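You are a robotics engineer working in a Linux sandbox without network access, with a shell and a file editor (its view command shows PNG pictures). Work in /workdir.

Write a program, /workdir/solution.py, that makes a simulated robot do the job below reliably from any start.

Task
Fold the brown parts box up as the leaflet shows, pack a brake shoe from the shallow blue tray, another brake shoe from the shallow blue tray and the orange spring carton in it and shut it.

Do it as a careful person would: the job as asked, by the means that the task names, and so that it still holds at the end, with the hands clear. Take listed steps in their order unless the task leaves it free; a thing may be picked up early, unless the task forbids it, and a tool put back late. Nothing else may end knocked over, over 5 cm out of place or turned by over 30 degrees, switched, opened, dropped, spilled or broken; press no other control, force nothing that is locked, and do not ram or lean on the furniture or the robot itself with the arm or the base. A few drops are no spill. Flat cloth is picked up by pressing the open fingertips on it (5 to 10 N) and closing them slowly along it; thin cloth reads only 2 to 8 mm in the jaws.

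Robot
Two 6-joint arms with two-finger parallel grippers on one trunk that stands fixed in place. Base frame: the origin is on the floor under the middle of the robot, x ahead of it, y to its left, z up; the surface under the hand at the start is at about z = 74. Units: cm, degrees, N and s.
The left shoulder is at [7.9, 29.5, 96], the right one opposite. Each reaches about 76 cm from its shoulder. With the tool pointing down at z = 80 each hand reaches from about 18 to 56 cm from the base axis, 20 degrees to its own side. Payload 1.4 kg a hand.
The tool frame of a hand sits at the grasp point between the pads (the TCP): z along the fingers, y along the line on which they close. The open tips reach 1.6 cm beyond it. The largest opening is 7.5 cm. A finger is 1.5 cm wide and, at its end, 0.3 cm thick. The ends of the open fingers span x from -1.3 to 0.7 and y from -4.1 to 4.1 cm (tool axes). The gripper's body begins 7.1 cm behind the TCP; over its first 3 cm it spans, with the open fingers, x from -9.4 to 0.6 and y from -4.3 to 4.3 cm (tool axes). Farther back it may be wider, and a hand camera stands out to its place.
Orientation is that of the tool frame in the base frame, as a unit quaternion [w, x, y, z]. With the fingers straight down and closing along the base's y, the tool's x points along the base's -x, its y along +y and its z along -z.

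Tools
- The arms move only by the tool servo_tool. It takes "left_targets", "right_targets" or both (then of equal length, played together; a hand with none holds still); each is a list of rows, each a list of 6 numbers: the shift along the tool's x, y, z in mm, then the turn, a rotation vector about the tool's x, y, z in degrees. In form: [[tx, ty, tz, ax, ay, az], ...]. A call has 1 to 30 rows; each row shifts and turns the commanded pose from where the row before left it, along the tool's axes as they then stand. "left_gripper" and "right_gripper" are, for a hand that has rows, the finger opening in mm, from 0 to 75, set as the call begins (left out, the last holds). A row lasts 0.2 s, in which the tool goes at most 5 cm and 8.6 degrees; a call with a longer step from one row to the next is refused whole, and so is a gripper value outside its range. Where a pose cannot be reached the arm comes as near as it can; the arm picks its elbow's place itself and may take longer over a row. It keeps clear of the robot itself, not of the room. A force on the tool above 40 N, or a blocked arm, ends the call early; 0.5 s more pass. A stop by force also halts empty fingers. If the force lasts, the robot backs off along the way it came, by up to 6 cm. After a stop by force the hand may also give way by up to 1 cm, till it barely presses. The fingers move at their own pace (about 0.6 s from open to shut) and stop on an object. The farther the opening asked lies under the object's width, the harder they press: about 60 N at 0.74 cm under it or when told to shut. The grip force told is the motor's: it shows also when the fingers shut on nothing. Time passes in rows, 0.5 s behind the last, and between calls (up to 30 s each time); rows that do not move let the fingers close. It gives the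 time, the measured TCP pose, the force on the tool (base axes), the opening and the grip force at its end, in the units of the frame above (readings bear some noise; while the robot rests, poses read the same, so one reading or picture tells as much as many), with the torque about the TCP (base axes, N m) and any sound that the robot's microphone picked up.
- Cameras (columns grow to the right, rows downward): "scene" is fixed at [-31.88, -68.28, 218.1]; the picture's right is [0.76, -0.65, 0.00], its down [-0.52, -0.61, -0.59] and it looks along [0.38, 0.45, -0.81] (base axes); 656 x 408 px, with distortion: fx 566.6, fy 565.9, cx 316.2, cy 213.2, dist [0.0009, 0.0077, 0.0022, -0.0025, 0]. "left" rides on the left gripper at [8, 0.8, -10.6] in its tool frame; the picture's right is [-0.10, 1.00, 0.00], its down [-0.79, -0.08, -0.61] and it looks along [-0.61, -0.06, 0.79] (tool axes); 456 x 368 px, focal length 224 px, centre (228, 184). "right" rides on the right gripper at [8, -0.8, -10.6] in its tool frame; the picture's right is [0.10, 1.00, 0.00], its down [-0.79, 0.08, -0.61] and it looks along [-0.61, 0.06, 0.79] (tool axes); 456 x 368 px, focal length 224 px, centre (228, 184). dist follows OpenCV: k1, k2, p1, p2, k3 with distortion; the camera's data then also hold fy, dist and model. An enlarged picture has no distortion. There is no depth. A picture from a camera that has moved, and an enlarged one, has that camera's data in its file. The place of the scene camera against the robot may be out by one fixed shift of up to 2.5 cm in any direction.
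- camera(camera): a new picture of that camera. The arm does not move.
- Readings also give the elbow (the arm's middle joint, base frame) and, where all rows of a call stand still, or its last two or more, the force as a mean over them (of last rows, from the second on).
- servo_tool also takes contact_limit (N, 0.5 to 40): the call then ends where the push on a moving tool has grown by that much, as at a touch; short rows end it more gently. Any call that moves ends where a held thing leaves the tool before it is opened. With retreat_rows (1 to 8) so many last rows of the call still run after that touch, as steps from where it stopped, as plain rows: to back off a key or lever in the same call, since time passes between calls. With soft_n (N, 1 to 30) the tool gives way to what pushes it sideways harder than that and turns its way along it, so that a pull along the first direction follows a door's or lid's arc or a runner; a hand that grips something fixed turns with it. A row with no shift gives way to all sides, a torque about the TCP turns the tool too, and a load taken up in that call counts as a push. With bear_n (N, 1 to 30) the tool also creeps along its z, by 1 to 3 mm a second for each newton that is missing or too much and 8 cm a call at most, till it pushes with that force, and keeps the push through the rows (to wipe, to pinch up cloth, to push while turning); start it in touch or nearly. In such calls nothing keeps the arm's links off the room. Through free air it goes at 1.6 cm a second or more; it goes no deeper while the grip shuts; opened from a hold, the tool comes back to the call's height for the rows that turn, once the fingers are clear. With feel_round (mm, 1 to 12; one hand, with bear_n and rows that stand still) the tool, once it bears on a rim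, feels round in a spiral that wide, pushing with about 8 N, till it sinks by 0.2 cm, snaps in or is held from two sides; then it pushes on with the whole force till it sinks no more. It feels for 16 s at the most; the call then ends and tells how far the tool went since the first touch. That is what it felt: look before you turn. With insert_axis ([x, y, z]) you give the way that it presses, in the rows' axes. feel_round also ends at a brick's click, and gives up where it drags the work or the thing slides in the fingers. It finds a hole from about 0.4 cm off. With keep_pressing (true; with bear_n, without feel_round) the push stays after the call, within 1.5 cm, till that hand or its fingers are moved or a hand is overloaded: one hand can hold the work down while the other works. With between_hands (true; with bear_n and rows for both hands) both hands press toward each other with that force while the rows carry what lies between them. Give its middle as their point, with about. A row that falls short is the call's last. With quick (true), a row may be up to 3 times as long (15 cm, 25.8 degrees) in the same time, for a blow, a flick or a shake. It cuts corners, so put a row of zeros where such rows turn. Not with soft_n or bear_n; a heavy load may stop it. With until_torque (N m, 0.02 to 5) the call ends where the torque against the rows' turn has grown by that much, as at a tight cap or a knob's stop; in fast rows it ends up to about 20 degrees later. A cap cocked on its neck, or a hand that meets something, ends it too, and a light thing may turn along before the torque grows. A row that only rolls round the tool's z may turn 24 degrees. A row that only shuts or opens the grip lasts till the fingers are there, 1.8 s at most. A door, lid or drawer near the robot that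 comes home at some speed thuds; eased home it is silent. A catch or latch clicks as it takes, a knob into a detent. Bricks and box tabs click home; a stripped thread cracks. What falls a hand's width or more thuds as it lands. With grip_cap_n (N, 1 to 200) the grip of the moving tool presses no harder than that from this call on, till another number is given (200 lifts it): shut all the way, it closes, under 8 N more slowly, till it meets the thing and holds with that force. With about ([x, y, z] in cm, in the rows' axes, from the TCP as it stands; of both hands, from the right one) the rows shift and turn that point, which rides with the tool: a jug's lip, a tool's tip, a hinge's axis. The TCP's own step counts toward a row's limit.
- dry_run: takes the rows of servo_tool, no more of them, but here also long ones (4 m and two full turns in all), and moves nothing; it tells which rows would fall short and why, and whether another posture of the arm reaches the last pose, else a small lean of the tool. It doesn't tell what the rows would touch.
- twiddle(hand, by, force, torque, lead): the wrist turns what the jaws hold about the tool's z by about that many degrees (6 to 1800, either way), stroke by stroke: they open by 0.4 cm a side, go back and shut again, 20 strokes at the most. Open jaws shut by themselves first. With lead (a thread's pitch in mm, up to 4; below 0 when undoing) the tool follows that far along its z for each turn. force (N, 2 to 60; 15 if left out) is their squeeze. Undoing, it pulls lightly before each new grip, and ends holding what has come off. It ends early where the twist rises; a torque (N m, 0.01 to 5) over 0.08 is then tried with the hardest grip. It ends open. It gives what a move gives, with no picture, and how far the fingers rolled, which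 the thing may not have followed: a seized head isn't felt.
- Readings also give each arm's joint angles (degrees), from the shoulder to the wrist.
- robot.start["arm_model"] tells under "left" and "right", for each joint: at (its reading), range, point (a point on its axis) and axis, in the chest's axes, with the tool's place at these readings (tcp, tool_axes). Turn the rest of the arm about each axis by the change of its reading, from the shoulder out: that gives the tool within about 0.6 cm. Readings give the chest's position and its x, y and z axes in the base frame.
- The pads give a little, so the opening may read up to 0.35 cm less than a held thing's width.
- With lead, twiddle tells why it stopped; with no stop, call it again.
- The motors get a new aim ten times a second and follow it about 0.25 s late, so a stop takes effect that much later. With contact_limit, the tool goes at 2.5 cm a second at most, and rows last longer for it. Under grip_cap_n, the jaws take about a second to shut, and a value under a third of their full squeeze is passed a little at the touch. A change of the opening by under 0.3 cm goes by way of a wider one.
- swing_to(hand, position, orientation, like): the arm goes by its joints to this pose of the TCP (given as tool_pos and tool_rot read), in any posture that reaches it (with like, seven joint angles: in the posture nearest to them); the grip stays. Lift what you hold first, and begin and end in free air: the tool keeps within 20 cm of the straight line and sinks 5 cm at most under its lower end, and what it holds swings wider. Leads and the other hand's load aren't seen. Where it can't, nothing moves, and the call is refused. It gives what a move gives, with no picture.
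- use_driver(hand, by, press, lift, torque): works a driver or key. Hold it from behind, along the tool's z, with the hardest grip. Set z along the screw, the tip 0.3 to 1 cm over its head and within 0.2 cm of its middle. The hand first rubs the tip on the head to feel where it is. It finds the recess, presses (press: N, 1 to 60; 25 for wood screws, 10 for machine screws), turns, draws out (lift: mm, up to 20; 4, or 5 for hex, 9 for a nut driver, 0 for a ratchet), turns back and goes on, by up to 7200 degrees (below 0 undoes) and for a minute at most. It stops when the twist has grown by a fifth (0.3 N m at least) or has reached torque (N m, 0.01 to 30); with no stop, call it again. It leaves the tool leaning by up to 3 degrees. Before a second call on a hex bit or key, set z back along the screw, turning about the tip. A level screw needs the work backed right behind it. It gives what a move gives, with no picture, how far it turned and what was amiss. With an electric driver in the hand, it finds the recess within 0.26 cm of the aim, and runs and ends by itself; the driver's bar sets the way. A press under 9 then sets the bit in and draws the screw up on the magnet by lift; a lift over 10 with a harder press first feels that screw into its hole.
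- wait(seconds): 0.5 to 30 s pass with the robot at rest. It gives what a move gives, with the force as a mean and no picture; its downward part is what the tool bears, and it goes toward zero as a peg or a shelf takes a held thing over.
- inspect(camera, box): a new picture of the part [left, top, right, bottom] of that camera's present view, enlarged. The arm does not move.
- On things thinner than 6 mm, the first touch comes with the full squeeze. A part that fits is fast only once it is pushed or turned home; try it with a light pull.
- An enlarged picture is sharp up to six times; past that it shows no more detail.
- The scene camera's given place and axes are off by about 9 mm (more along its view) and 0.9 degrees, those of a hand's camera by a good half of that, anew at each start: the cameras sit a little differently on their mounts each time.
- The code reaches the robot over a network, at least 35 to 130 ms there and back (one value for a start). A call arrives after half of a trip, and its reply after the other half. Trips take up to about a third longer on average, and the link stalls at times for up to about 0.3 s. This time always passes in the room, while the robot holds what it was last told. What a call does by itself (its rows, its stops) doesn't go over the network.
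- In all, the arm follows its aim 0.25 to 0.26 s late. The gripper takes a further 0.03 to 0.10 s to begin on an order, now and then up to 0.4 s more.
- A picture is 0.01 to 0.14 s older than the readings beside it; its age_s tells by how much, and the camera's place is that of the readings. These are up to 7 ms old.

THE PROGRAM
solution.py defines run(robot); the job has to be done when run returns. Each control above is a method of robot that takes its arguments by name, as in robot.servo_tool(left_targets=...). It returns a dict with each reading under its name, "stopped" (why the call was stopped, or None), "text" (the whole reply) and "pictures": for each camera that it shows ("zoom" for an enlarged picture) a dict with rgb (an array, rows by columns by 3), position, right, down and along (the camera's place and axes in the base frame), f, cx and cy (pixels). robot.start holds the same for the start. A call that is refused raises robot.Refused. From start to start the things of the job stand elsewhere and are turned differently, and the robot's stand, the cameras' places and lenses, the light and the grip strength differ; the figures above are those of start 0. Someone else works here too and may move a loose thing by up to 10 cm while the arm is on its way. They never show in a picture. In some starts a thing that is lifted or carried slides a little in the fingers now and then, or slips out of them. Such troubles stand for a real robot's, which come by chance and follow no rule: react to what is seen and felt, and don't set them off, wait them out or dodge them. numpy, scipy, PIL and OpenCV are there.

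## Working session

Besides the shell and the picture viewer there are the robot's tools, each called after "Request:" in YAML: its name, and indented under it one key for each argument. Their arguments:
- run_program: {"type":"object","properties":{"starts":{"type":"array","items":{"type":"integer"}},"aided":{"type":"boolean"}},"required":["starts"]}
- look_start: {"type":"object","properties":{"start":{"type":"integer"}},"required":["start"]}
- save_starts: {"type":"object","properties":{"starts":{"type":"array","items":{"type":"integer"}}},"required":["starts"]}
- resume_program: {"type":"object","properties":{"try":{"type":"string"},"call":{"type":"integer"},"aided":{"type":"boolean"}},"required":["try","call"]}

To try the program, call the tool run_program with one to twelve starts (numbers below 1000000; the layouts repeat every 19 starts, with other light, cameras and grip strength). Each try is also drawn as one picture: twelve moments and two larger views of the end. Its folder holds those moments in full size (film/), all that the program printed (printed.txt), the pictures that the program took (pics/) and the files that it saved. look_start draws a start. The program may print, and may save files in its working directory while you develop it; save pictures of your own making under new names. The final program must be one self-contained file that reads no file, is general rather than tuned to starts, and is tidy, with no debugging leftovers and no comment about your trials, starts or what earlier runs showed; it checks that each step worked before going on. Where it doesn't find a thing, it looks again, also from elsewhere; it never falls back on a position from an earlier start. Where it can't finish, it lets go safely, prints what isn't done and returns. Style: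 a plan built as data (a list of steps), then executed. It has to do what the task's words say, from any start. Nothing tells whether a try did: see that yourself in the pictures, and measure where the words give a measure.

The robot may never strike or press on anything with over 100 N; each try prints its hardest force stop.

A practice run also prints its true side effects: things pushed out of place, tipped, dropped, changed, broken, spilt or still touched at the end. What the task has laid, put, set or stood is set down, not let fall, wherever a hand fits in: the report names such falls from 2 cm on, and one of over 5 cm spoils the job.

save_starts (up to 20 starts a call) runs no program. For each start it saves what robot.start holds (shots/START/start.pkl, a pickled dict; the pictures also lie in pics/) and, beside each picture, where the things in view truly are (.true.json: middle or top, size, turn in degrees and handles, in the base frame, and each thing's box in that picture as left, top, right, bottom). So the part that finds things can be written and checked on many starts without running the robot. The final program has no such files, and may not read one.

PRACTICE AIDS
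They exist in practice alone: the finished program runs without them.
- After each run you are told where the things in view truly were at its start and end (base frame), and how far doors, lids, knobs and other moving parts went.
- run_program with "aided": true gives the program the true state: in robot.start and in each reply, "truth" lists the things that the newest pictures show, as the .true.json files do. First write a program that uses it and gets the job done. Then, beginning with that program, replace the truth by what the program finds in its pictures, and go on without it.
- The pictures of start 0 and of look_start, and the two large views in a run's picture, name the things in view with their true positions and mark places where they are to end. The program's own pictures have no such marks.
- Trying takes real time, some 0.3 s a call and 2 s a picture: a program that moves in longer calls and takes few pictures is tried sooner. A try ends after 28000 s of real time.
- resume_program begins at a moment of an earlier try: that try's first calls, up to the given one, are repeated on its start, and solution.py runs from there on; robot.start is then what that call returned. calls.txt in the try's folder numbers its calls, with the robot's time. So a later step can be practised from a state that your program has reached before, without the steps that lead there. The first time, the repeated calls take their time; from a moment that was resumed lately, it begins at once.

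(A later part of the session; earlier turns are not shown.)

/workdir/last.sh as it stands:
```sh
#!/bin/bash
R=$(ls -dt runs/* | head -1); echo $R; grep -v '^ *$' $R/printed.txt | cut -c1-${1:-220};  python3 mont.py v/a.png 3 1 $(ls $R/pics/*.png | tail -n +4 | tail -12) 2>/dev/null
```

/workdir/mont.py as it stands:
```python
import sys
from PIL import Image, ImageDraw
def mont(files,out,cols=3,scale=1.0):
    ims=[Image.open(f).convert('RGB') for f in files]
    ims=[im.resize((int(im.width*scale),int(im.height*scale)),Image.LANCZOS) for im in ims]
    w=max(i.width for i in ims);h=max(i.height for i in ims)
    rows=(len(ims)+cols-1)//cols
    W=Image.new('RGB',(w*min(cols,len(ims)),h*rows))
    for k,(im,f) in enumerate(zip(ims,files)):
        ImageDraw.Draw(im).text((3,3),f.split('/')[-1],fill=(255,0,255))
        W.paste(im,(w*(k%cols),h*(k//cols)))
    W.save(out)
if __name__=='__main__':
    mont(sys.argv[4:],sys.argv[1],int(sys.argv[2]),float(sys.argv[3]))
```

Request:
run_program:
  starts: [7]
  aided: true

```text
start 7: the program ran to its end; ended at 68 s after 48 calls; force stops 0; side effects: kit box is still touched; picture: runs/008_start7/film.png
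truly, at the start (base frame, cm): brown parts box middle [30.8, 20.2, 74.1], turned 7.0 degrees; brake shoe middle [37.7, -17.6, 75.4], turned -86.0 degrees; brown parts box inside top [30.8, 20.4, 74.3], turned 7.0 degrees; brake shoe middle [47.1, -16.2, 75.4], turned -79.0 degrees; orange spring carton middle [28.4, -18.9, 75.4], turned -86.0 degrees; green t-shirt middle [30.5, -53.3, 79.3], its own corners (two of the hem, then the upper outer ends) [[37.1, -52.4, 74.6], [35.9, -49.8, 74.5], [39.2, -53.5, 74.5], [32.7, -42.7, 79.8]], the middle of its top edge [27.3, -49.6, 84.7], 11% lying open; large white tub middle [43.5, -54.0, 78.2], turned -90.0 degrees; brown parts box front wall middle [32.4, 8.6, 74.1], turned to -0.0 degrees (shut 90.0, open 0.0); brown parts box right side middle [43.0, 21.8, 74.1], turned to 0.0 degrees (shut 90.0, open 0.0); brown parts box right front ear middle [44.5, 10.2, 74.1], turned to -0.0 degrees (shut 90.0, open 0.0); brown parts box wall top middle [32.8, 5.7, 74.1], turned to -0.0 degrees (shut 90.0, open 0.0); brown parts box inner wall middle [33.1, 2.9, 74.1], turned to -0.0 degrees (shut 90.0, open 0.0); red t-shirt middle [54.3, -53.4, 79.3], its own corners (two of the hem, then the upper outer ends) [[53.4, -46.9, 74.6], [50.8, -48.1, 74.5], [54.5, -44.8, 74.5], [43.7, -51.3, 79.8]], the middle of its top edge [50.6, -56.7, 84.7], 11% lying open; brown parts box back wall middle [29.3, 31.9, 74.1], turned to -0.0 degrees (shut 90.0, open 0.0); brown parts box left side middle [18.7, 18.6, 74.1], turned to 0.0 degrees (shut 90.0, open 0.0); brown parts box right back ear middle [41.4, 33.4, 74.1], turned to 0.0 degrees (shut 90.0, open 0.0)
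truly, at the end (base frame, cm): brown parts box middle [30.8, 20.3, 74.1], turned 8.0 degrees; brake shoe middle [37.7, -17.6, 75.4], turned -86.0 degrees; brown parts box inside top [30.8, 20.4, 74.3], turned 8.0 degrees; brake shoe middle [47.1, -16.2, 75.4], turned -79.0 degrees; orange spring carton middle [28.4, -18.9, 75.4], turned -86.0 degrees; brown parts box back wall middle [29.3, 31.9, 74.1], turned to 0.1 degrees (shut 90.0, open 0.0); brown parts box inner wall middle [33.2, 3.0, 74.3], turned to 0.3 degrees (shut 90.0, open 0.0); brown parts box right side middle [43.0, 21.9, 74.2], turned to 0.1 degrees (shut 90.0, open 0.0); brown parts box left side middle [18.7, 18.7, 74.2], turned to 0.1 degrees (shut 90.0, open 0.0); brown parts box wall top middle [32.8, 5.8, 74.2], turned to 0.5 degrees (shut 90.0, open 0.0); brown parts box front wall middle [32.4, 8.6, 74.2], turned to 0.8 degrees (shut 90.0, open 0.0); brown parts box right back ear middle [41.4, 33.5, 74.2], turned to 0.1 degrees (shut 90.0, open 0.0); brown parts box left back ear middle [17.2, 30.2, 74.2], turned to 0.1 degrees (shut 90.0, open 0.0); brown parts box left front ear middle [20.3, 7.0, 74.2], turned to -0.0 degrees (shut 90.0, open 0.0); brown parts box right front ear middle [44.5, 10.2, 74.2], turned to 1.0 degrees (shut 90.0, open 0.0); brown parts box lid middle [27.8, 43.0, 74.1], turned to -0.1 degrees (shut 90.0, open 0.0)
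truly, parts that move: brown parts box front wall turns from 90 (shut) to 0 (open) degrees: -0 at the start, -0 to 1.2 on the way, 0.8 at the end; brown parts box right side turns from 90 (shut) to 0 (open) degrees: 0 at the start, 0 to 0.1 on the way, 0.1 at the end; brown parts box right front ear turns from 90 (shut) to 0 (open) degrees: -0 at the start, -0 to 1.7 on the way, 1 at the end; brown parts box wall top turns from 90 (shut) to 0 (open) degrees: -0 at the start, -0 to 0.5 on the way, 0.5 at the end; brown parts box inner wall turns from 90 (shut) to 0 (open) degrees: -0 at the start, -0 to 0.3 on the way, 0.3 at the end; brown parts box back wall turns from 90 (shut) to 0 (open) degrees: -0 at the start, -0 to 0.1 on the way, 0.1 at the end; brown parts box left side turns from 90 (shut) to 0 (open) degrees: 0 at the start, 0 to 0.1 on the way, 0.1 at the end; brown parts box right back ear turns from 90 (shut) to 0 (open) degrees: 0 at the start, 0 to 0.1 on the way, 0.1 at the end
```

```bash
cd /workdir; ./last.sh
```

```text
runs/008_start7
2 l [0 3 1] is [0.24 2.89 1.12] F [0.2, -0.9, 1.5] [30.8, 20.2, 74.1] 7.0 0 {} 
3 l [0.  3.  0.3] is [0.28 3.02 0.25] F [-2.3, -0.1, 4.1] [30.8, 20.2, 74.1] 7.0 0 {} 
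4 l [0.  3.  0.3] is [0.32 3.12 0.19] F [-0.9, 0.1, 23.3] [30.8, 20.2, 74.1] 7.0 0 {} 
5 r [ 12.  -15.9   8. ] is [ 11.94 -16.11   8.03] F [-5.8, -2.9, -1.1] [30.8, 20.2, 74.1] 7.0 0 {} 
6 r [ 12.  -15.9   0.8] is [ 11.98 -16.16   1.31] F [-0.4, -0.1, 1.1] [30.8, 20.2, 74.1] 8.0 0 {} 
7 r [ 12.  -15.9   0. ] is [ 11.76 -16.38  -0.23] F [-3.8, -2.2, 2.2] [30.8, 20.2, 74.1] 8.0 0 {} 
8 r [ 12.  -14.7   0. ] is [ 11.69 -14.64  -0.08] F [-0.7, -1.9, 1.0] [30.8, 20.2, 74.1] 8.0 0 {} 
9 r [ 12.  -14.7   0. ] is [ 11.7  -14.52  -0.01] F [2.7, -2.5, 0.4] [30.8, 20.2, 74.1] 8.0 0 {} 
10 r [ 12.  -14.7   0. ] is [ 11.65 -14.46  -0.03] F [-1.3, -5.8, 1.5] [30.8, 20.2, 74.1] 8.0 0 {} 
11 r [ 12.  -14.7   0. ] is [ 11.64 -14.3    0.08] F [0.3, -7.7, 0.4] [30.8, 20.2, 74.1] 8.0 0 {} 
12 r [ 12.  -14.7   0.2] is [ 11.68 -14.37   0.12] F [1.2, -6.3, 0.0] [30.8, 20.3, 74.1] 8.0 0 {} 
13 r [ 12.  -14.7   0.3] is [ 11.68 -14.37   0.13] F [2.4, -4.0, -1.2] [30.8, 20.3, 74.1] 8.0 0 {} 
14 r [ 12.  -14.7   0.6] is [ 11.69 -14.36   0.31] F [2.5, -4.7, -1.2] [30.8, 20.3, 74.1] 8.0 0 {'right front ear': 1.7} 
15 r [ 12.  -14.7   1. ] is [ 11.8  -14.54   0.66] F [3.7, 1.1, -0.9] [30.8, 20.3, 74.1] 8.0 0 {'right front ear': 1.1} 
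16 r [ 12.  -11.9   1.8] is [ 12.07 -11.82   2.18] F [-2.7, -1.9, 0.2] [30.8, 20.3, 74.1] 8.0 0 {'right front ear': 1.1} 
17 r [ 12.  -13.8   2. ] is [ 11.81 -13.81   1.52] F [3.4, 1.8, -1.7] [30.8, 20.3, 74.1] 8.0 0 {'right front ear': 1.1} 
18 r [ 12.  -10.6   3.1] is [ 12.04 -10.55   3.63] F [-1.3, -1.5, 0.2] [30.8, 20.3, 74.1] 8.0 0 {'right front ear': 1.1} 
19 r [ 12.  -13.8   2. ] is [ 11.67 -13.75   1.55] F [-3.0, -1.7, 0.9] [30.8, 20.3, 74.1] 8.0 0 {'right front ear': 1.1} 
20 r [12.  -8.8  3.6] is [11.96 -8.87  3.92] F [-1.5, -1.1, 0.1] [30.8, 20.3, 74.1] 8.0 0 {'right front ear': 1.1} 
21 r [ 12.  -13.8   2. ] is [ 11.77 -13.92   1.48] F [-3.0, -1.9, 0.7] [30.8, 20.3, 74.1] 8.0 0 {'right front ear': 1.1} 
22 r [12.  -7.1  3.1] is [11.97 -7.07  3.42] F [-2.1, -2.0, 0.1] [30.8, 20.3, 74.1] 8.0 0 {'right front ear': 1.1} 
23 r [ 12.  -13.8   2. ] is [ 11.73 -13.77   1.53] F [1.8, 0.9, -0.9] [30.8, 20.3, 74.1] 8.0 0 {'right front ear': 1.1} 
24 r [ 12.  -15.9   8. ] is [ 11.66 -15.91   7.28] F [-3.6, -1.8, -0.1] [30.8, 20.3, 74.1] 8.0 0 {'right front ear': 1.1} 
25 r [  0. -21.   8.] is [ -0.1  -20.98   7.66] F [4.5, 1.1, -0.5] [30.8, 20.3, 74.1] 8.0 0 {'right front ear': 1.1} 
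26 r [  0.  -21.    0.8] is [  0.12 -20.88   0.96] F [-1.1, -1.1, 2.3] [30.8, 20.3, 74.1] 8.0 0 {'right front ear': 1.1} 
27 r [  0. -21.   0.] is [ -0.14 -21.17  -0.25] F [1.2, -1.2, 3.2] [30.8, 20.3, 74.1] 8.0 0 {'right front ear': 1.1} 
28 r [  0.  -19.8   0. ] is [ -0.24 -19.65  -0.02] F [-0.5, -1.5, 1.4] [30.8, 20.3, 74.1] 8.0 0 {'right front ear': 1.1} 
29 r [  0.  -19.8   0. ] is [ -0.28 -19.55   0.04] F [-0.1, -2.5, 1.5] [30.8, 20.3, 74.1] 8.0 0 {'right front ear': 1.1} 
30 r [  0.  -19.8   0. ] is [ -0.28 -19.52   0.06] F [1.2, -4.8, 1.8] [30.8, 20.3, 74.1] 8.0 0 {'right front ear': 1.1} 
31 r [  0.  -19.8   0. ] is [ -0.29 -19.48   0.1 ] F [-0.3, -8.2, 1.6] [30.8, 20.3, 74.1] 8.0 0 {'right front ear': 1.1} 
32 r [  0.  -19.8   0.2] is [ -0.27 -19.5    0.13] F [0.9, -5.9, -0.9] [30.8, 20.3, 74.1] 8.0 0 {'right front ear': 1.0} 
33 r [  0.  -19.8   0.3] is [ -0.26 -19.5    0.15] F [1.0, -5.7, -2.0] [30.8, 20.3, 74.1] 8.0 0 {'right front ear': 1.0} 
34 r [  0.  -19.8   0.6] is [ -0.26 -19.47   0.41] F [1.0, -4.6, -0.4] [30.8, 20.3, 74.1] 8.0 0 {'front wall': 1.2, 'right front ear': 1.0} 
35 r [  0.  -19.8   1. ] is [ -0.17 -19.76   0.76] F [-1.0, 0.7, -2.7] [30.8, 20.3, 74.1] 8.0 0 {'front wall': 0.9, 'right front ear': 1.0} 
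36 r [  0.  -18.    1.8] is [ -0.4  -18.07   1.56] F [-0.3, -0.6, -0.9] [30.8, 20.3, 74.1] 8.0 0 {'front wall': 0.9, 'right front ear': 1.0} 
37 r [  0.  -19.9   2. ] is [ -0.14 -19.77   1.75] F [1.2, 0.3, -0.6] [30.8, 20.3, 74.1] 8.0 0 {'front wall': 0.9, 'right front ear': 1.0} 
38 r [  0.  -16.7   3.1] is [ -0.46 -16.87   2.83] F [0.4, -0.8, -0.8] [30.8, 20.3, 74.1] 8.0 0 {'front wall': 0.9, 'right front ear': 1.0} 
39 r [  0.  -19.9   2. ] is [ -0.07 -19.86   1.94] F [-2.4, -0.4, 1.3] [30.8, 20.3, 74.1] 8.0 0 {'front wall': 0.8, 'right front ear': 1.0} 
40 r [  0.  -14.9   3.6] is [ -0.39 -15.02   3.51] F [0.7, -0.3, 0.1] [30.8, 20.3, 74.1] 8.0 0 {'front wall': 0.8, 'right front ear': 1.0} 
41 r [  0.  -19.9   2. ] is [ -0.11 -19.75   1.96] F [2.4, 0.0, -1.2] [30.8, 20.3, 74.1] 8.0 0 {'front wall': 0.8, 'right front ear': 1.0} 
42 r [  0.  -13.2   3.1] is [ -0.24 -13.22   3.34] F [-0.9, 0.2, 1.0] [30.8, 20.3, 74.1] 8.0 0 {'front wall': 0.8, 'right front ear': 1.0} 
43 r [  0.  -19.9   2. ] is [ -0.17 -19.89   1.79] F [0.9, 1.1, -1.4] [30.8, 20.3, 74.1] 8.0 0 {'front wall': 0.8, 'right front ear': 1.0} 
44 r [  0. -21.   8.] is [ -0.55 -21.03   7.57] F [-0.4, 1.0, -1.3] [30.8, 20.3, 74.1] 8.0 0 {'front wall': 0.8, 'right front ear': 1.0} 
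```

View /workdir/v/a.png

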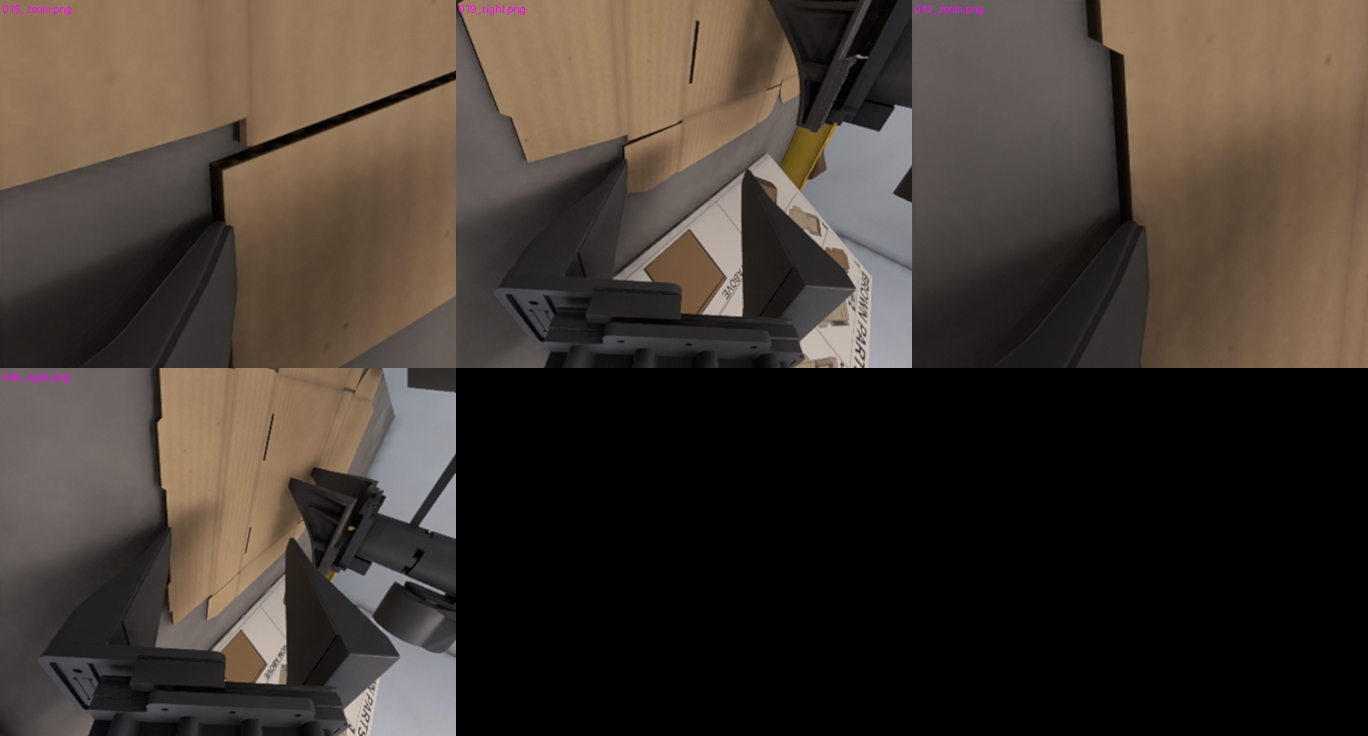

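```bash
cd /workdir && ls . src exp runs && cat src/kin.py src/blank.py
```

```text
.:
__pycache__
exp
last.sh
mk.sh
mont.py
pics
runs
shots
solution.py
src
start0
v

exp:
e1.py
e2.py
e3.py
e4.py
e5.py
e6.py
fitm.py
fitm2.py
geo.py
pnp.py
rect.py
stiff.py
t_ik.py
tips.py

runs:
002_start10
003_start7
004_start7
005_start1
005_start12
005_start7
005_start8
006_start7
007_start7
008_start7

src:
blank.py
cal0.py
kin.py
rob0.py
import math
import numpy as np
import cv2
from scipy.spatial.transform import Rotation
from scipy import ndimage, optimize

UP = np.array([0.0, 0.0, 1.0])


def unit(v):
    v = np.asarray(v, float)
    return v / np.linalg.norm(v)


def rot(axis, degrees):
    return Rotation.from_rotvec(unit(axis) * math.radians(degrees)).as_matrix()


def rotvec(matrix):
    return Rotation.from_matrix(matrix).as_rotvec()


def from_rotvec(vector):
    return Rotation.from_rotvec(vector).as_matrix()


def from_quat(q):
    return Rotation.from_quat([q[1], q[2], q[3], q[0]]).as_matrix()


def to_quat(matrix):
    x, y, z, w = Rotation.from_matrix(matrix).as_quat()
    return [w, x, y, z]


def axes_from(z, x):
    """Tool axes with the fingers along z and the camera side as near to x as can be."""
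    z = unit(z)
    x = unit(np.asarray(x, float) - z * np.dot(x, z))
    return np.column_stack([x, np.cross(z, x), z])


LIMITS = np.array([[-148, 173], [-88, 118], [2, 175], [-88, 88], [2, 178], [-118, 118]], float)


def ik(side, p, R):
    """joint angles (deg) and margin; side +1 left, -1 right"""
    base = np.array([6.0, 30.0 * side, 96.0])
    W = p - 4.40 * R[:, 0] - 16.62 * R[:, 2] - base
    yaw = math.atan2(W[1], W[0])
    r = np.array([math.cos(yaw), math.sin(yaw), 0]); n = np.array([-r[1], r[0], 0])
    z = R[:, 2]
    pitch = math.atan2(z @ r, z[2]) % (2 * math.pi)
    a = r * math.sin(pitch) + UP * math.cos(pitch)
    b = r * math.cos(pitch) - UP * math.sin(pitch)
    out = math.asin(np.clip(z @ n, -1, 1))
    roll = math.atan2(R[:, 0] @ np.cross(z, b), R[:, 0] @ b)
    J = W - 7.41 * a
    h, v = J @ r - 2.0, J[2]
    d = math.hypot(h, v)
    L1, L2, off = 26.4, 25.224, math.atan2(6, 24.5)
    c = (d * d - L1 * L1 - L2 * L2) / (2 * L1 * L2)
    e = math.acos(np.clip(c, -1, 1))
    q1 = math.atan2(h, v) - math.atan2(L2 * math.sin(e), L1 + L2 * math.cos(e))
    q2 = e + off
    q3 = pitch - q1 - q2
    q = np.degrees([-side * yaw, q1, q2, q3, math.pi / 2 + side * out, -side * roll])
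    margin = min((q - LIMITS[:, 0]).min(), (LIMITS[:, 1] - q).min(), (L1 + L2 - d) * 5)
    return q, margin


def chain(side, q):
    """Tool pose, joint points, joint axes and gravity torques (N m) at the joint angles q."""
    yaw, q1, q2, q3, out, roll = np.radians([-side * q[0], q[1], q[2], q[3], side * (q[4] - 90), -side * q[5]])
    r = np.array([math.cos(yaw), math.sin(yaw), 0]); n = np.array([-r[1], r[0], 0])
    lean = lambda t: r * math.sin(t) + UP * math.cos(t)
    base = np.array([6.0, 30.0 * side, 96.0])
    shoulder = base + 2.0 * r
    elbow = shoulder + 26.4 * lean(q1)
    wrist = elbow + 25.224 * lean(q1 + q2 - math.atan2(6, 24.5))
    a, b = lean(q1 + q2 + q3), lean(q1 + q2 + q3 + math.pi / 2)
    W = wrist + 7.41 * a
    z = a * math.cos(out) + n * math.sin(out)
    c = np.cross(z, b)
    x = b * math.cos(roll) + c * math.sin(roll)
    R = np.column_stack([x, np.cross(z, x), z])
    points = np.array([base, shoulder, elbow, wrist, W, W])
    axes = np.array([-side * UP, n, n, n, -side * b, -side * z])
    lumps = [(1, 1.15, (shoulder + elbow) / 2), (2, 0.69, elbow + 0.73 * (wrist - elbow)), (3, 0.46, wrist + 6 * a - 4 * b),
             (4, 0.37, W), (5, 0.95, W + 7 * z + 0.5 * x)]
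    torque = np.zeros(6)
    for last, mass, at in lumps:
        arm = at - points[:last + 1]
        torque[:last + 1] += 0.0981 * mass * (arm[:, 0] * axes[:last + 1, 1] - arm[:, 1] * axes[:last + 1, 0])
    return W + 4.40 * x + 16.62 * z, R, points, axes, torque


def mirrored(points):
    return [(-u, v) for u, v in points[::-1]]


def symmetric(points):
    return points + mirrored(points)


SIDE = [(9.65, -8.83), (14.75, -8.83), (14.75, 8.83), (9.65, 8.83)]
FRONT_EAR = [(9.97, -8.83), (9.97, -14.74), (13.55, -14.74), (14.55, -12.78), (14.55, -8.83)]
BACK_EAR = [(14.55, 8.83), (14.55, 12.63), (13.55, 14.6), (9.97, 14.6), (9.97, 8.83)]
WING = [(9.25, 14.88), (10.08, 15.05), (10.93, 15.63), (11.78, 16.56), (12.63, 17.88),
        (13.48, 19.58), (13.48, 29.2), (9.25, 30.85)]
SLOT = [(3.48, -8.72), (7.13, -8.72), (7.13, -8.25), (3.48, -8.25)]
# name: (parent, a point of the crease, the crease's axis, outline in the flat blank)
PANELS = {
    'base': (None, None, None, symmetric([(9.65, -9.15), (9.65, 9.15)])),
    'right side': ('base', (9.65, 0), (0, -1), SIDE),
    'left side': ('base', (-9.65, 0), (0, 1), mirrored(SIDE)),
    'right front ear': ('right side', (0, -8.83), (-1, 0), FRONT_EAR),
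    'left front ear': ('left side', (0, -8.83), (-1, 0), mirrored(FRONT_EAR)),
    'right back ear': ('right side', (0, 8.83), (1, 0), BACK_EAR),
    'left back ear': ('left side', (0, 8.83), (1, 0), mirrored(BACK_EAR)),
    'front wall': ('base', (0, -9.15), (-1, 0), symmetric([(9.8, -14.26), (9.8, -9.65), (9.65, -9.15)])),
    'wall top': ('front wall', (0, -14.26), (-1, 0), symmetric([(9.35, -14.93), (9.35, -14.26)])),
    'inner wall': ('wall top', (0, -14.93), (-1, 0), symmetric(
        [(3.55, -19.77), (3.75, -20.07), (6.85, -20.07), (7.05, -19.77), (9.05, -19.77), (9.35, -14.93)])),
    'back wall': ('base', (0, 9.15), (1, 0), symmetric([(9.65, 9.15), (9.65, 14.26)])),
    'lid': ('back wall', (0, 14.26), (1, 0), symmetric([(9.25, 14.26), (9.25, 31.58)])),
    'right lid wing': ('lid', (9.25, 0), (0, -1), WING),
    'left lid wing': ('lid', (-9.25, 0), (0, 1), mirrored(WING)),
    'lid flap': ('lid', (0, 31.58), (1, 0), symmetric([(8.7, 31.58), (7.55, 35.8)])),
}
```

```bash
cd /workdir && cat src/rob0.py src/cal0.py exp/e6.py; cat mk.sh last.sh
```

```text
import pickle
class Rig:
    def __init__(self, robot):
        self.robot = robot
        self.last = robot.start
        self.cmd = {h: self.pose(h) for h in ('left', 'right')}
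        self.log = []; self.moves = []
    def pose(self, h):
        return np.array(self.last[h + '_tool_pos'], float), from_quat(self.last[h + '_tool_rot'])
    def rows(self, h, poses):
        p, R = self.cmd[h]
        out = []
        for q, S in poses:
            out.append([*(R.T @ (q - p) * 10), *np.degrees(rotvec(R.T @ S))])
            p, R = q, S
        self.cmd[h] = (p, R)
        return [[float(x) for x in r] for r in out]
    def go(self, left=None, right=None, step=3.0, turn=7.0, lg=None, rg=None, quiet=False, **kw):
        goal = {h: g for h, g in (('left', left), ('right', right)) if g is not None}
        goal = {h: (g if isinstance(g, list) else [g]) for h, g in goal.items()}
        path = {h: [] for h in goal}
        cur = {h: self.cmd[h] for h in goal}
        for k in range(max(len(g) for g in goal.values())):
            nxt = {h: g[min(k, len(g) - 1)] for h, g in goal.items()}
            nxt = {h: (np.asarray(p, float), cur[h][1] if R is None else R) for h, (p, R) in nxt.items()}
            n = max(1, *[math.ceil(max(np.linalg.norm(nxt[h][0] - cur[h][0]) / step, np.degrees(np.linalg.norm(rotvec(cur[h][1].T @ nxt[h][1]))) / turn)) for h in goal])
            for h in goal:
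                w = rotvec(cur[h][1].T @ nxt[h][1])
                path[h] += [(cur[h][0] + (nxt[h][0] - cur[h][0]) * (i + 1) / n, cur[h][1] @ from_rotvec(w * (i + 1) / n)) for i in range(n)]
            cur = nxt
        for h in goal:
            m = min((ik(1 if h == 'left' else -1, p, R) for p, R in path[h]), key=lambda t: t[1])
            if m[1] < 0: print('   IK margin', h, np.round(m[0]), m[1])
        N = len(next(iter(path.values())))
        for s in range(0, N, 30):
            args = {h + '_targets': self.rows(h, path[h][s:s + 30]) for h in goal}
            if lg is not None: args['left_gripper'] = lg
            if rg is not None: args['right_gripper'] = rg
            self.last = r = self.robot.servo_tool(**args, **kw)
            self.moves.append(dict(cmd=dict(self.cmd), hands=list(goal), read={k: v for k, v in r.items() if k not in ('pictures',)}))
            short = [k + ': ' + v for k, v in r.items() if 'out of reach' in k]
            if r['stopped'] or short:
                print('   STOP', r['stopped'], short)
                for h in goal: self.cmd[h] = self.pose(h)
                break
        if not quiet:
            for h in goal:
                p, R = self.pose(h)
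                print('t=%.1f' % r['time'], h, 'cmd', np.round(self.cmd[h][0], 2), 'err', np.round(p - self.cmd[h][0], 2), np.round(np.degrees(rotvec(R @ self.cmd[h][1].T)), 1), 'F', r[h + '_wrist_force'], 'open', r[h+'_opening'], {k:v for k,v in r.items() if k not in KNOWN and not k.startswith(('left_','right_','chest','left joints','right joints'))} or '')
            self.state()
        return r
    def things(self):
        return {t['name'].replace('brown parts box ', ''): t for t in self.last.get('truth') or []}
    def state(self):
        T = self.things()
        b = T.get('brown parts box')
        if b: print('        box', b['centre'], b['yaw'], b['tilt'], {k: t['now'] for k, t in T.items() if abs(t.get('now', 0)) > 0.5})
    def frame(self):
        T = self.things()
        b = T['brown parts box']
        yaw = b['yaw']
        if 'left side' in T and 'right side' in T:
            d = np.array(T['right side']['pivot']) - T['left side']['pivot']; yaw = math.degrees(math.atan2(d[1], d[0]))
        self.o = np.array([*b['centre'][:2], 74.0]); self.B = rot(UP, yaw)
    def W(self, u, v, w):
        return self.o + self.B @ np.array([u, v, w], float)
    def tip(self, uvw, z, x, at=(0, 0, 1.6)):
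        R = self.B @ axes_from(z, x)
        return (self.W(*uvw) - R @ np.array(at, float), R)
    def pic(self, cam, tag='', box=None):
        r = self.robot.camera(camera=cam) if box is None else self.robot.inspect(camera=cam, box=box)
        self.log.append(dict(tag=tag, cam=cam, pic=list(r['pictures'].values())[0], truth=r.get('truth'), read={k: v for k, v in self.last.items() if k not in ('pictures', 'truth')}, cmd=dict(self.cmd)))
        return r
    def save(self):
        pickle.dump(self.log, open('log.pkl', 'wb')); pickle.dump(self.moves, open('moves.pkl', 'wb')); print(' ' * 3000)
DOWN = axes_from([0, 0, -1], [-1, 0, 0])
KNOWN=('stopped','time','text','truth','pictures')

CAL={7:[[-0.06,0.39,-0.3,-1.37,0.91,0.25,-0.39,-0.21,0.15,-0.03,0.1],[0.61,-0.12,-0.07,0.44,1.94,-1.21,0.26,0.48,-0.28,-0.03,-0.1]],
8:[[0.5,0.08,0.15,-0.27,2.23,0.83,0.29,-0.19,0.02,0,0],[-0.86,0.11,-0.03,2.62,-2.36,-0.44,0.96,0.02,-0.26,-0.04,0.06]],
12:[[-0.5,-0.13,0.65,-2.25,-1.17,1.52,-0.43,0.32,0.22,0,-0.16],[0.19,0.09,-0.21,0,-0.19,0.19,0.07,-0.05,0.1,0.1,0.03]],
1:[[0.23,-0.32,0.44,-2.53,2.14,1.33,-0.64,-0.2,0.08,0,-0.05],[0.02,-0.06,-0.36,-0.47,-0.49,1.23,-0.2,-0.18,-0.2,0,0.14]]}
SIDEOF={'left':1,'right':-1}
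KJ=np.array([1.4,1.4,1.4,0.175,0.175,0.175])
def truepose(c,s,p,R,F=None):
    q=ik(s,p,R)[0]; _,_,P,A,tau=chain(s,q)
    if F is not None: tau=tau-np.cross(A,p+1.6*R[:,2]-P)@F/100
    p,R=chain(s,q+c[:6]+tau*[0,.05,.01,.32,.59,0]+np.tanh(tau/.1)*[0,.05,.28,.14,.05,.31])[:2]
    B=from_rotvec(np.radians([-0.03,-1.07,-0.2]))
    p=P[0]+B@(p-P[0])+c[6:9]+[-0.07,0,-0.17]; R=B@R
    return p+R[:,:2]@c[9:11],R
class Rig2(Rig):
    def setup(self,n):
        self.cal=dict(zip(('left','right'),np.array(CAL[n]))); self.frame()
    def T(self,h,uvw,z,x,at=(0,0,1.6),F=None):
        p,R=self.tip(uvw,z,x,at); s=SIDEOF[h]
        F=None if F is None else self.B@np.array(F,float)
        a,S=p.copy(),R.copy()
        for i in range(4):
            b,U=truepose(self.cal[h],s,a,S,F); a=a+p-b; S=R@U.T@S
        if F is not None:
            q=ik(s,a,S)[0]; _,_,P,A,_=chain(s,q)
            a,S=chain(s,q+np.cross(A,a+S@np.array(at)-P)@F/100/KJ)[:2]
        return a,S
    def where(self,h,at=(0,0,1.6)):
        p,R=truepose(self.cal[h],SIDEOF[h],*self.pose(h))
        return np.round(self.B.T@(p+R@np.array(at)-self.o),2)
    def mv(self,h,uvw,z,x,at=(0,0,1.6),F=None,**kw):
        pts=uvw if np.ndim(uvw)==2 else [uvw]
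        r=self.go(**{h:[self.T(h,u,z,x,at,F) for u in pts]},quiet=True,**kw)
        self.show(h,pts[-1],at)
    def show(self,h,uvw,at):
        r=self.last; T=self.things(); b=T.get('brown parts box',{})
        print(len(self.moves),h[0],np.round(uvw,1),'is',self.where(h,at),'F',r[h+'_wrist_force'],b.get('centre'),b.get('yaw'),b.get('tilt'),{k: t['now'] for k, t in T.items() if abs(t.get('now', 0)) > 0.5},{k:v for k,v in r.items() if k not in KNOWN and not k.startswith(('left_','right_','chest','left joints','right joints'))} or '')
def sd(a): return math.sin(math.radians(a))
def cd(a): return math.cos(math.radians(a))
np.set_printoptions(suppress=True)
def run(robot):
    g=Rig2(robot); g.setup(7)
    g.go(left=([33,22,92],DOWN),right=([30,-20,96],DOWN),lg=75,rg=75,quiet=True)
    zl=[0,-0.3,-1]; xl=[-1,0,0]; zl=[0,0,-1]
    g.mv('left',[0,3,1],zl,xl)
    g.mv('left',[0,3,0.3],zl,xl,F=[0,0,-3])
    g.mv('left',[0,3,0.3],zl,xl,F=[0,0,-22],step=1)
    t=52; z=[0,sd(t),-cd(t)]; x=[-1,0,0]
    sy=-np.sign(axes_from(z,x)[1,1]); at=(-0.3,3.95*sy,1.6)
    for u,v0,vh in ((12,-14.74,-8.83),(0,-19.77,-14.93)):
        g.mv('right',[u,v0-1.2,8],z,x,at)
        g.mv('right',[u,v0-1.2,0.8],z,x,at)
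        g.mv('right',[u,v0-1.2,0],z,x,at,F=[0,0,-1.5])
        g.mv('right',[u,v0,0],z,x,at,F=[0,2,-1.5],step=0.3)
        for f in (4,6,9):
            g.mv('right',[u,v0,0],z,x,at,F=[0,f,-1.5],step=0.3)
        g.pic('right',box=[120,110,220,190])
        for w in (0.15,0.3,0.6):
            g.mv('right',[u,v0,w],z,x,at,F=[0,7,0],step=0.3)
        g.pic('right')
        g.mv('right',[u,v0,1],z,x,at,step=1)
        for a in (30,60,90,120):
            g.mv('right',[u,vh-3.5*cd(a),0.1+3.5*sd(a)],z,x,at,step=0.7)
            g.mv('right',[u,vh-5,2],z,x,at,step=1)
        g.mv('right',[u,v0-1.2,8],z,x,at)
    g.save()
#!/bin/bash
cat "$@" > solution.py; python3 -m py_compile solution.py
#!/bin/bash
R=$(ls -dt runs/* | head -1); echo $R; grep -v '^ *$' $R/printed.txt | cut -c1-${1:-220};  python3 mont.py v/a.png 3 1 $(ls $R/pics/*.png | tail -n +4 | tail -12) 2>/dev/null
```

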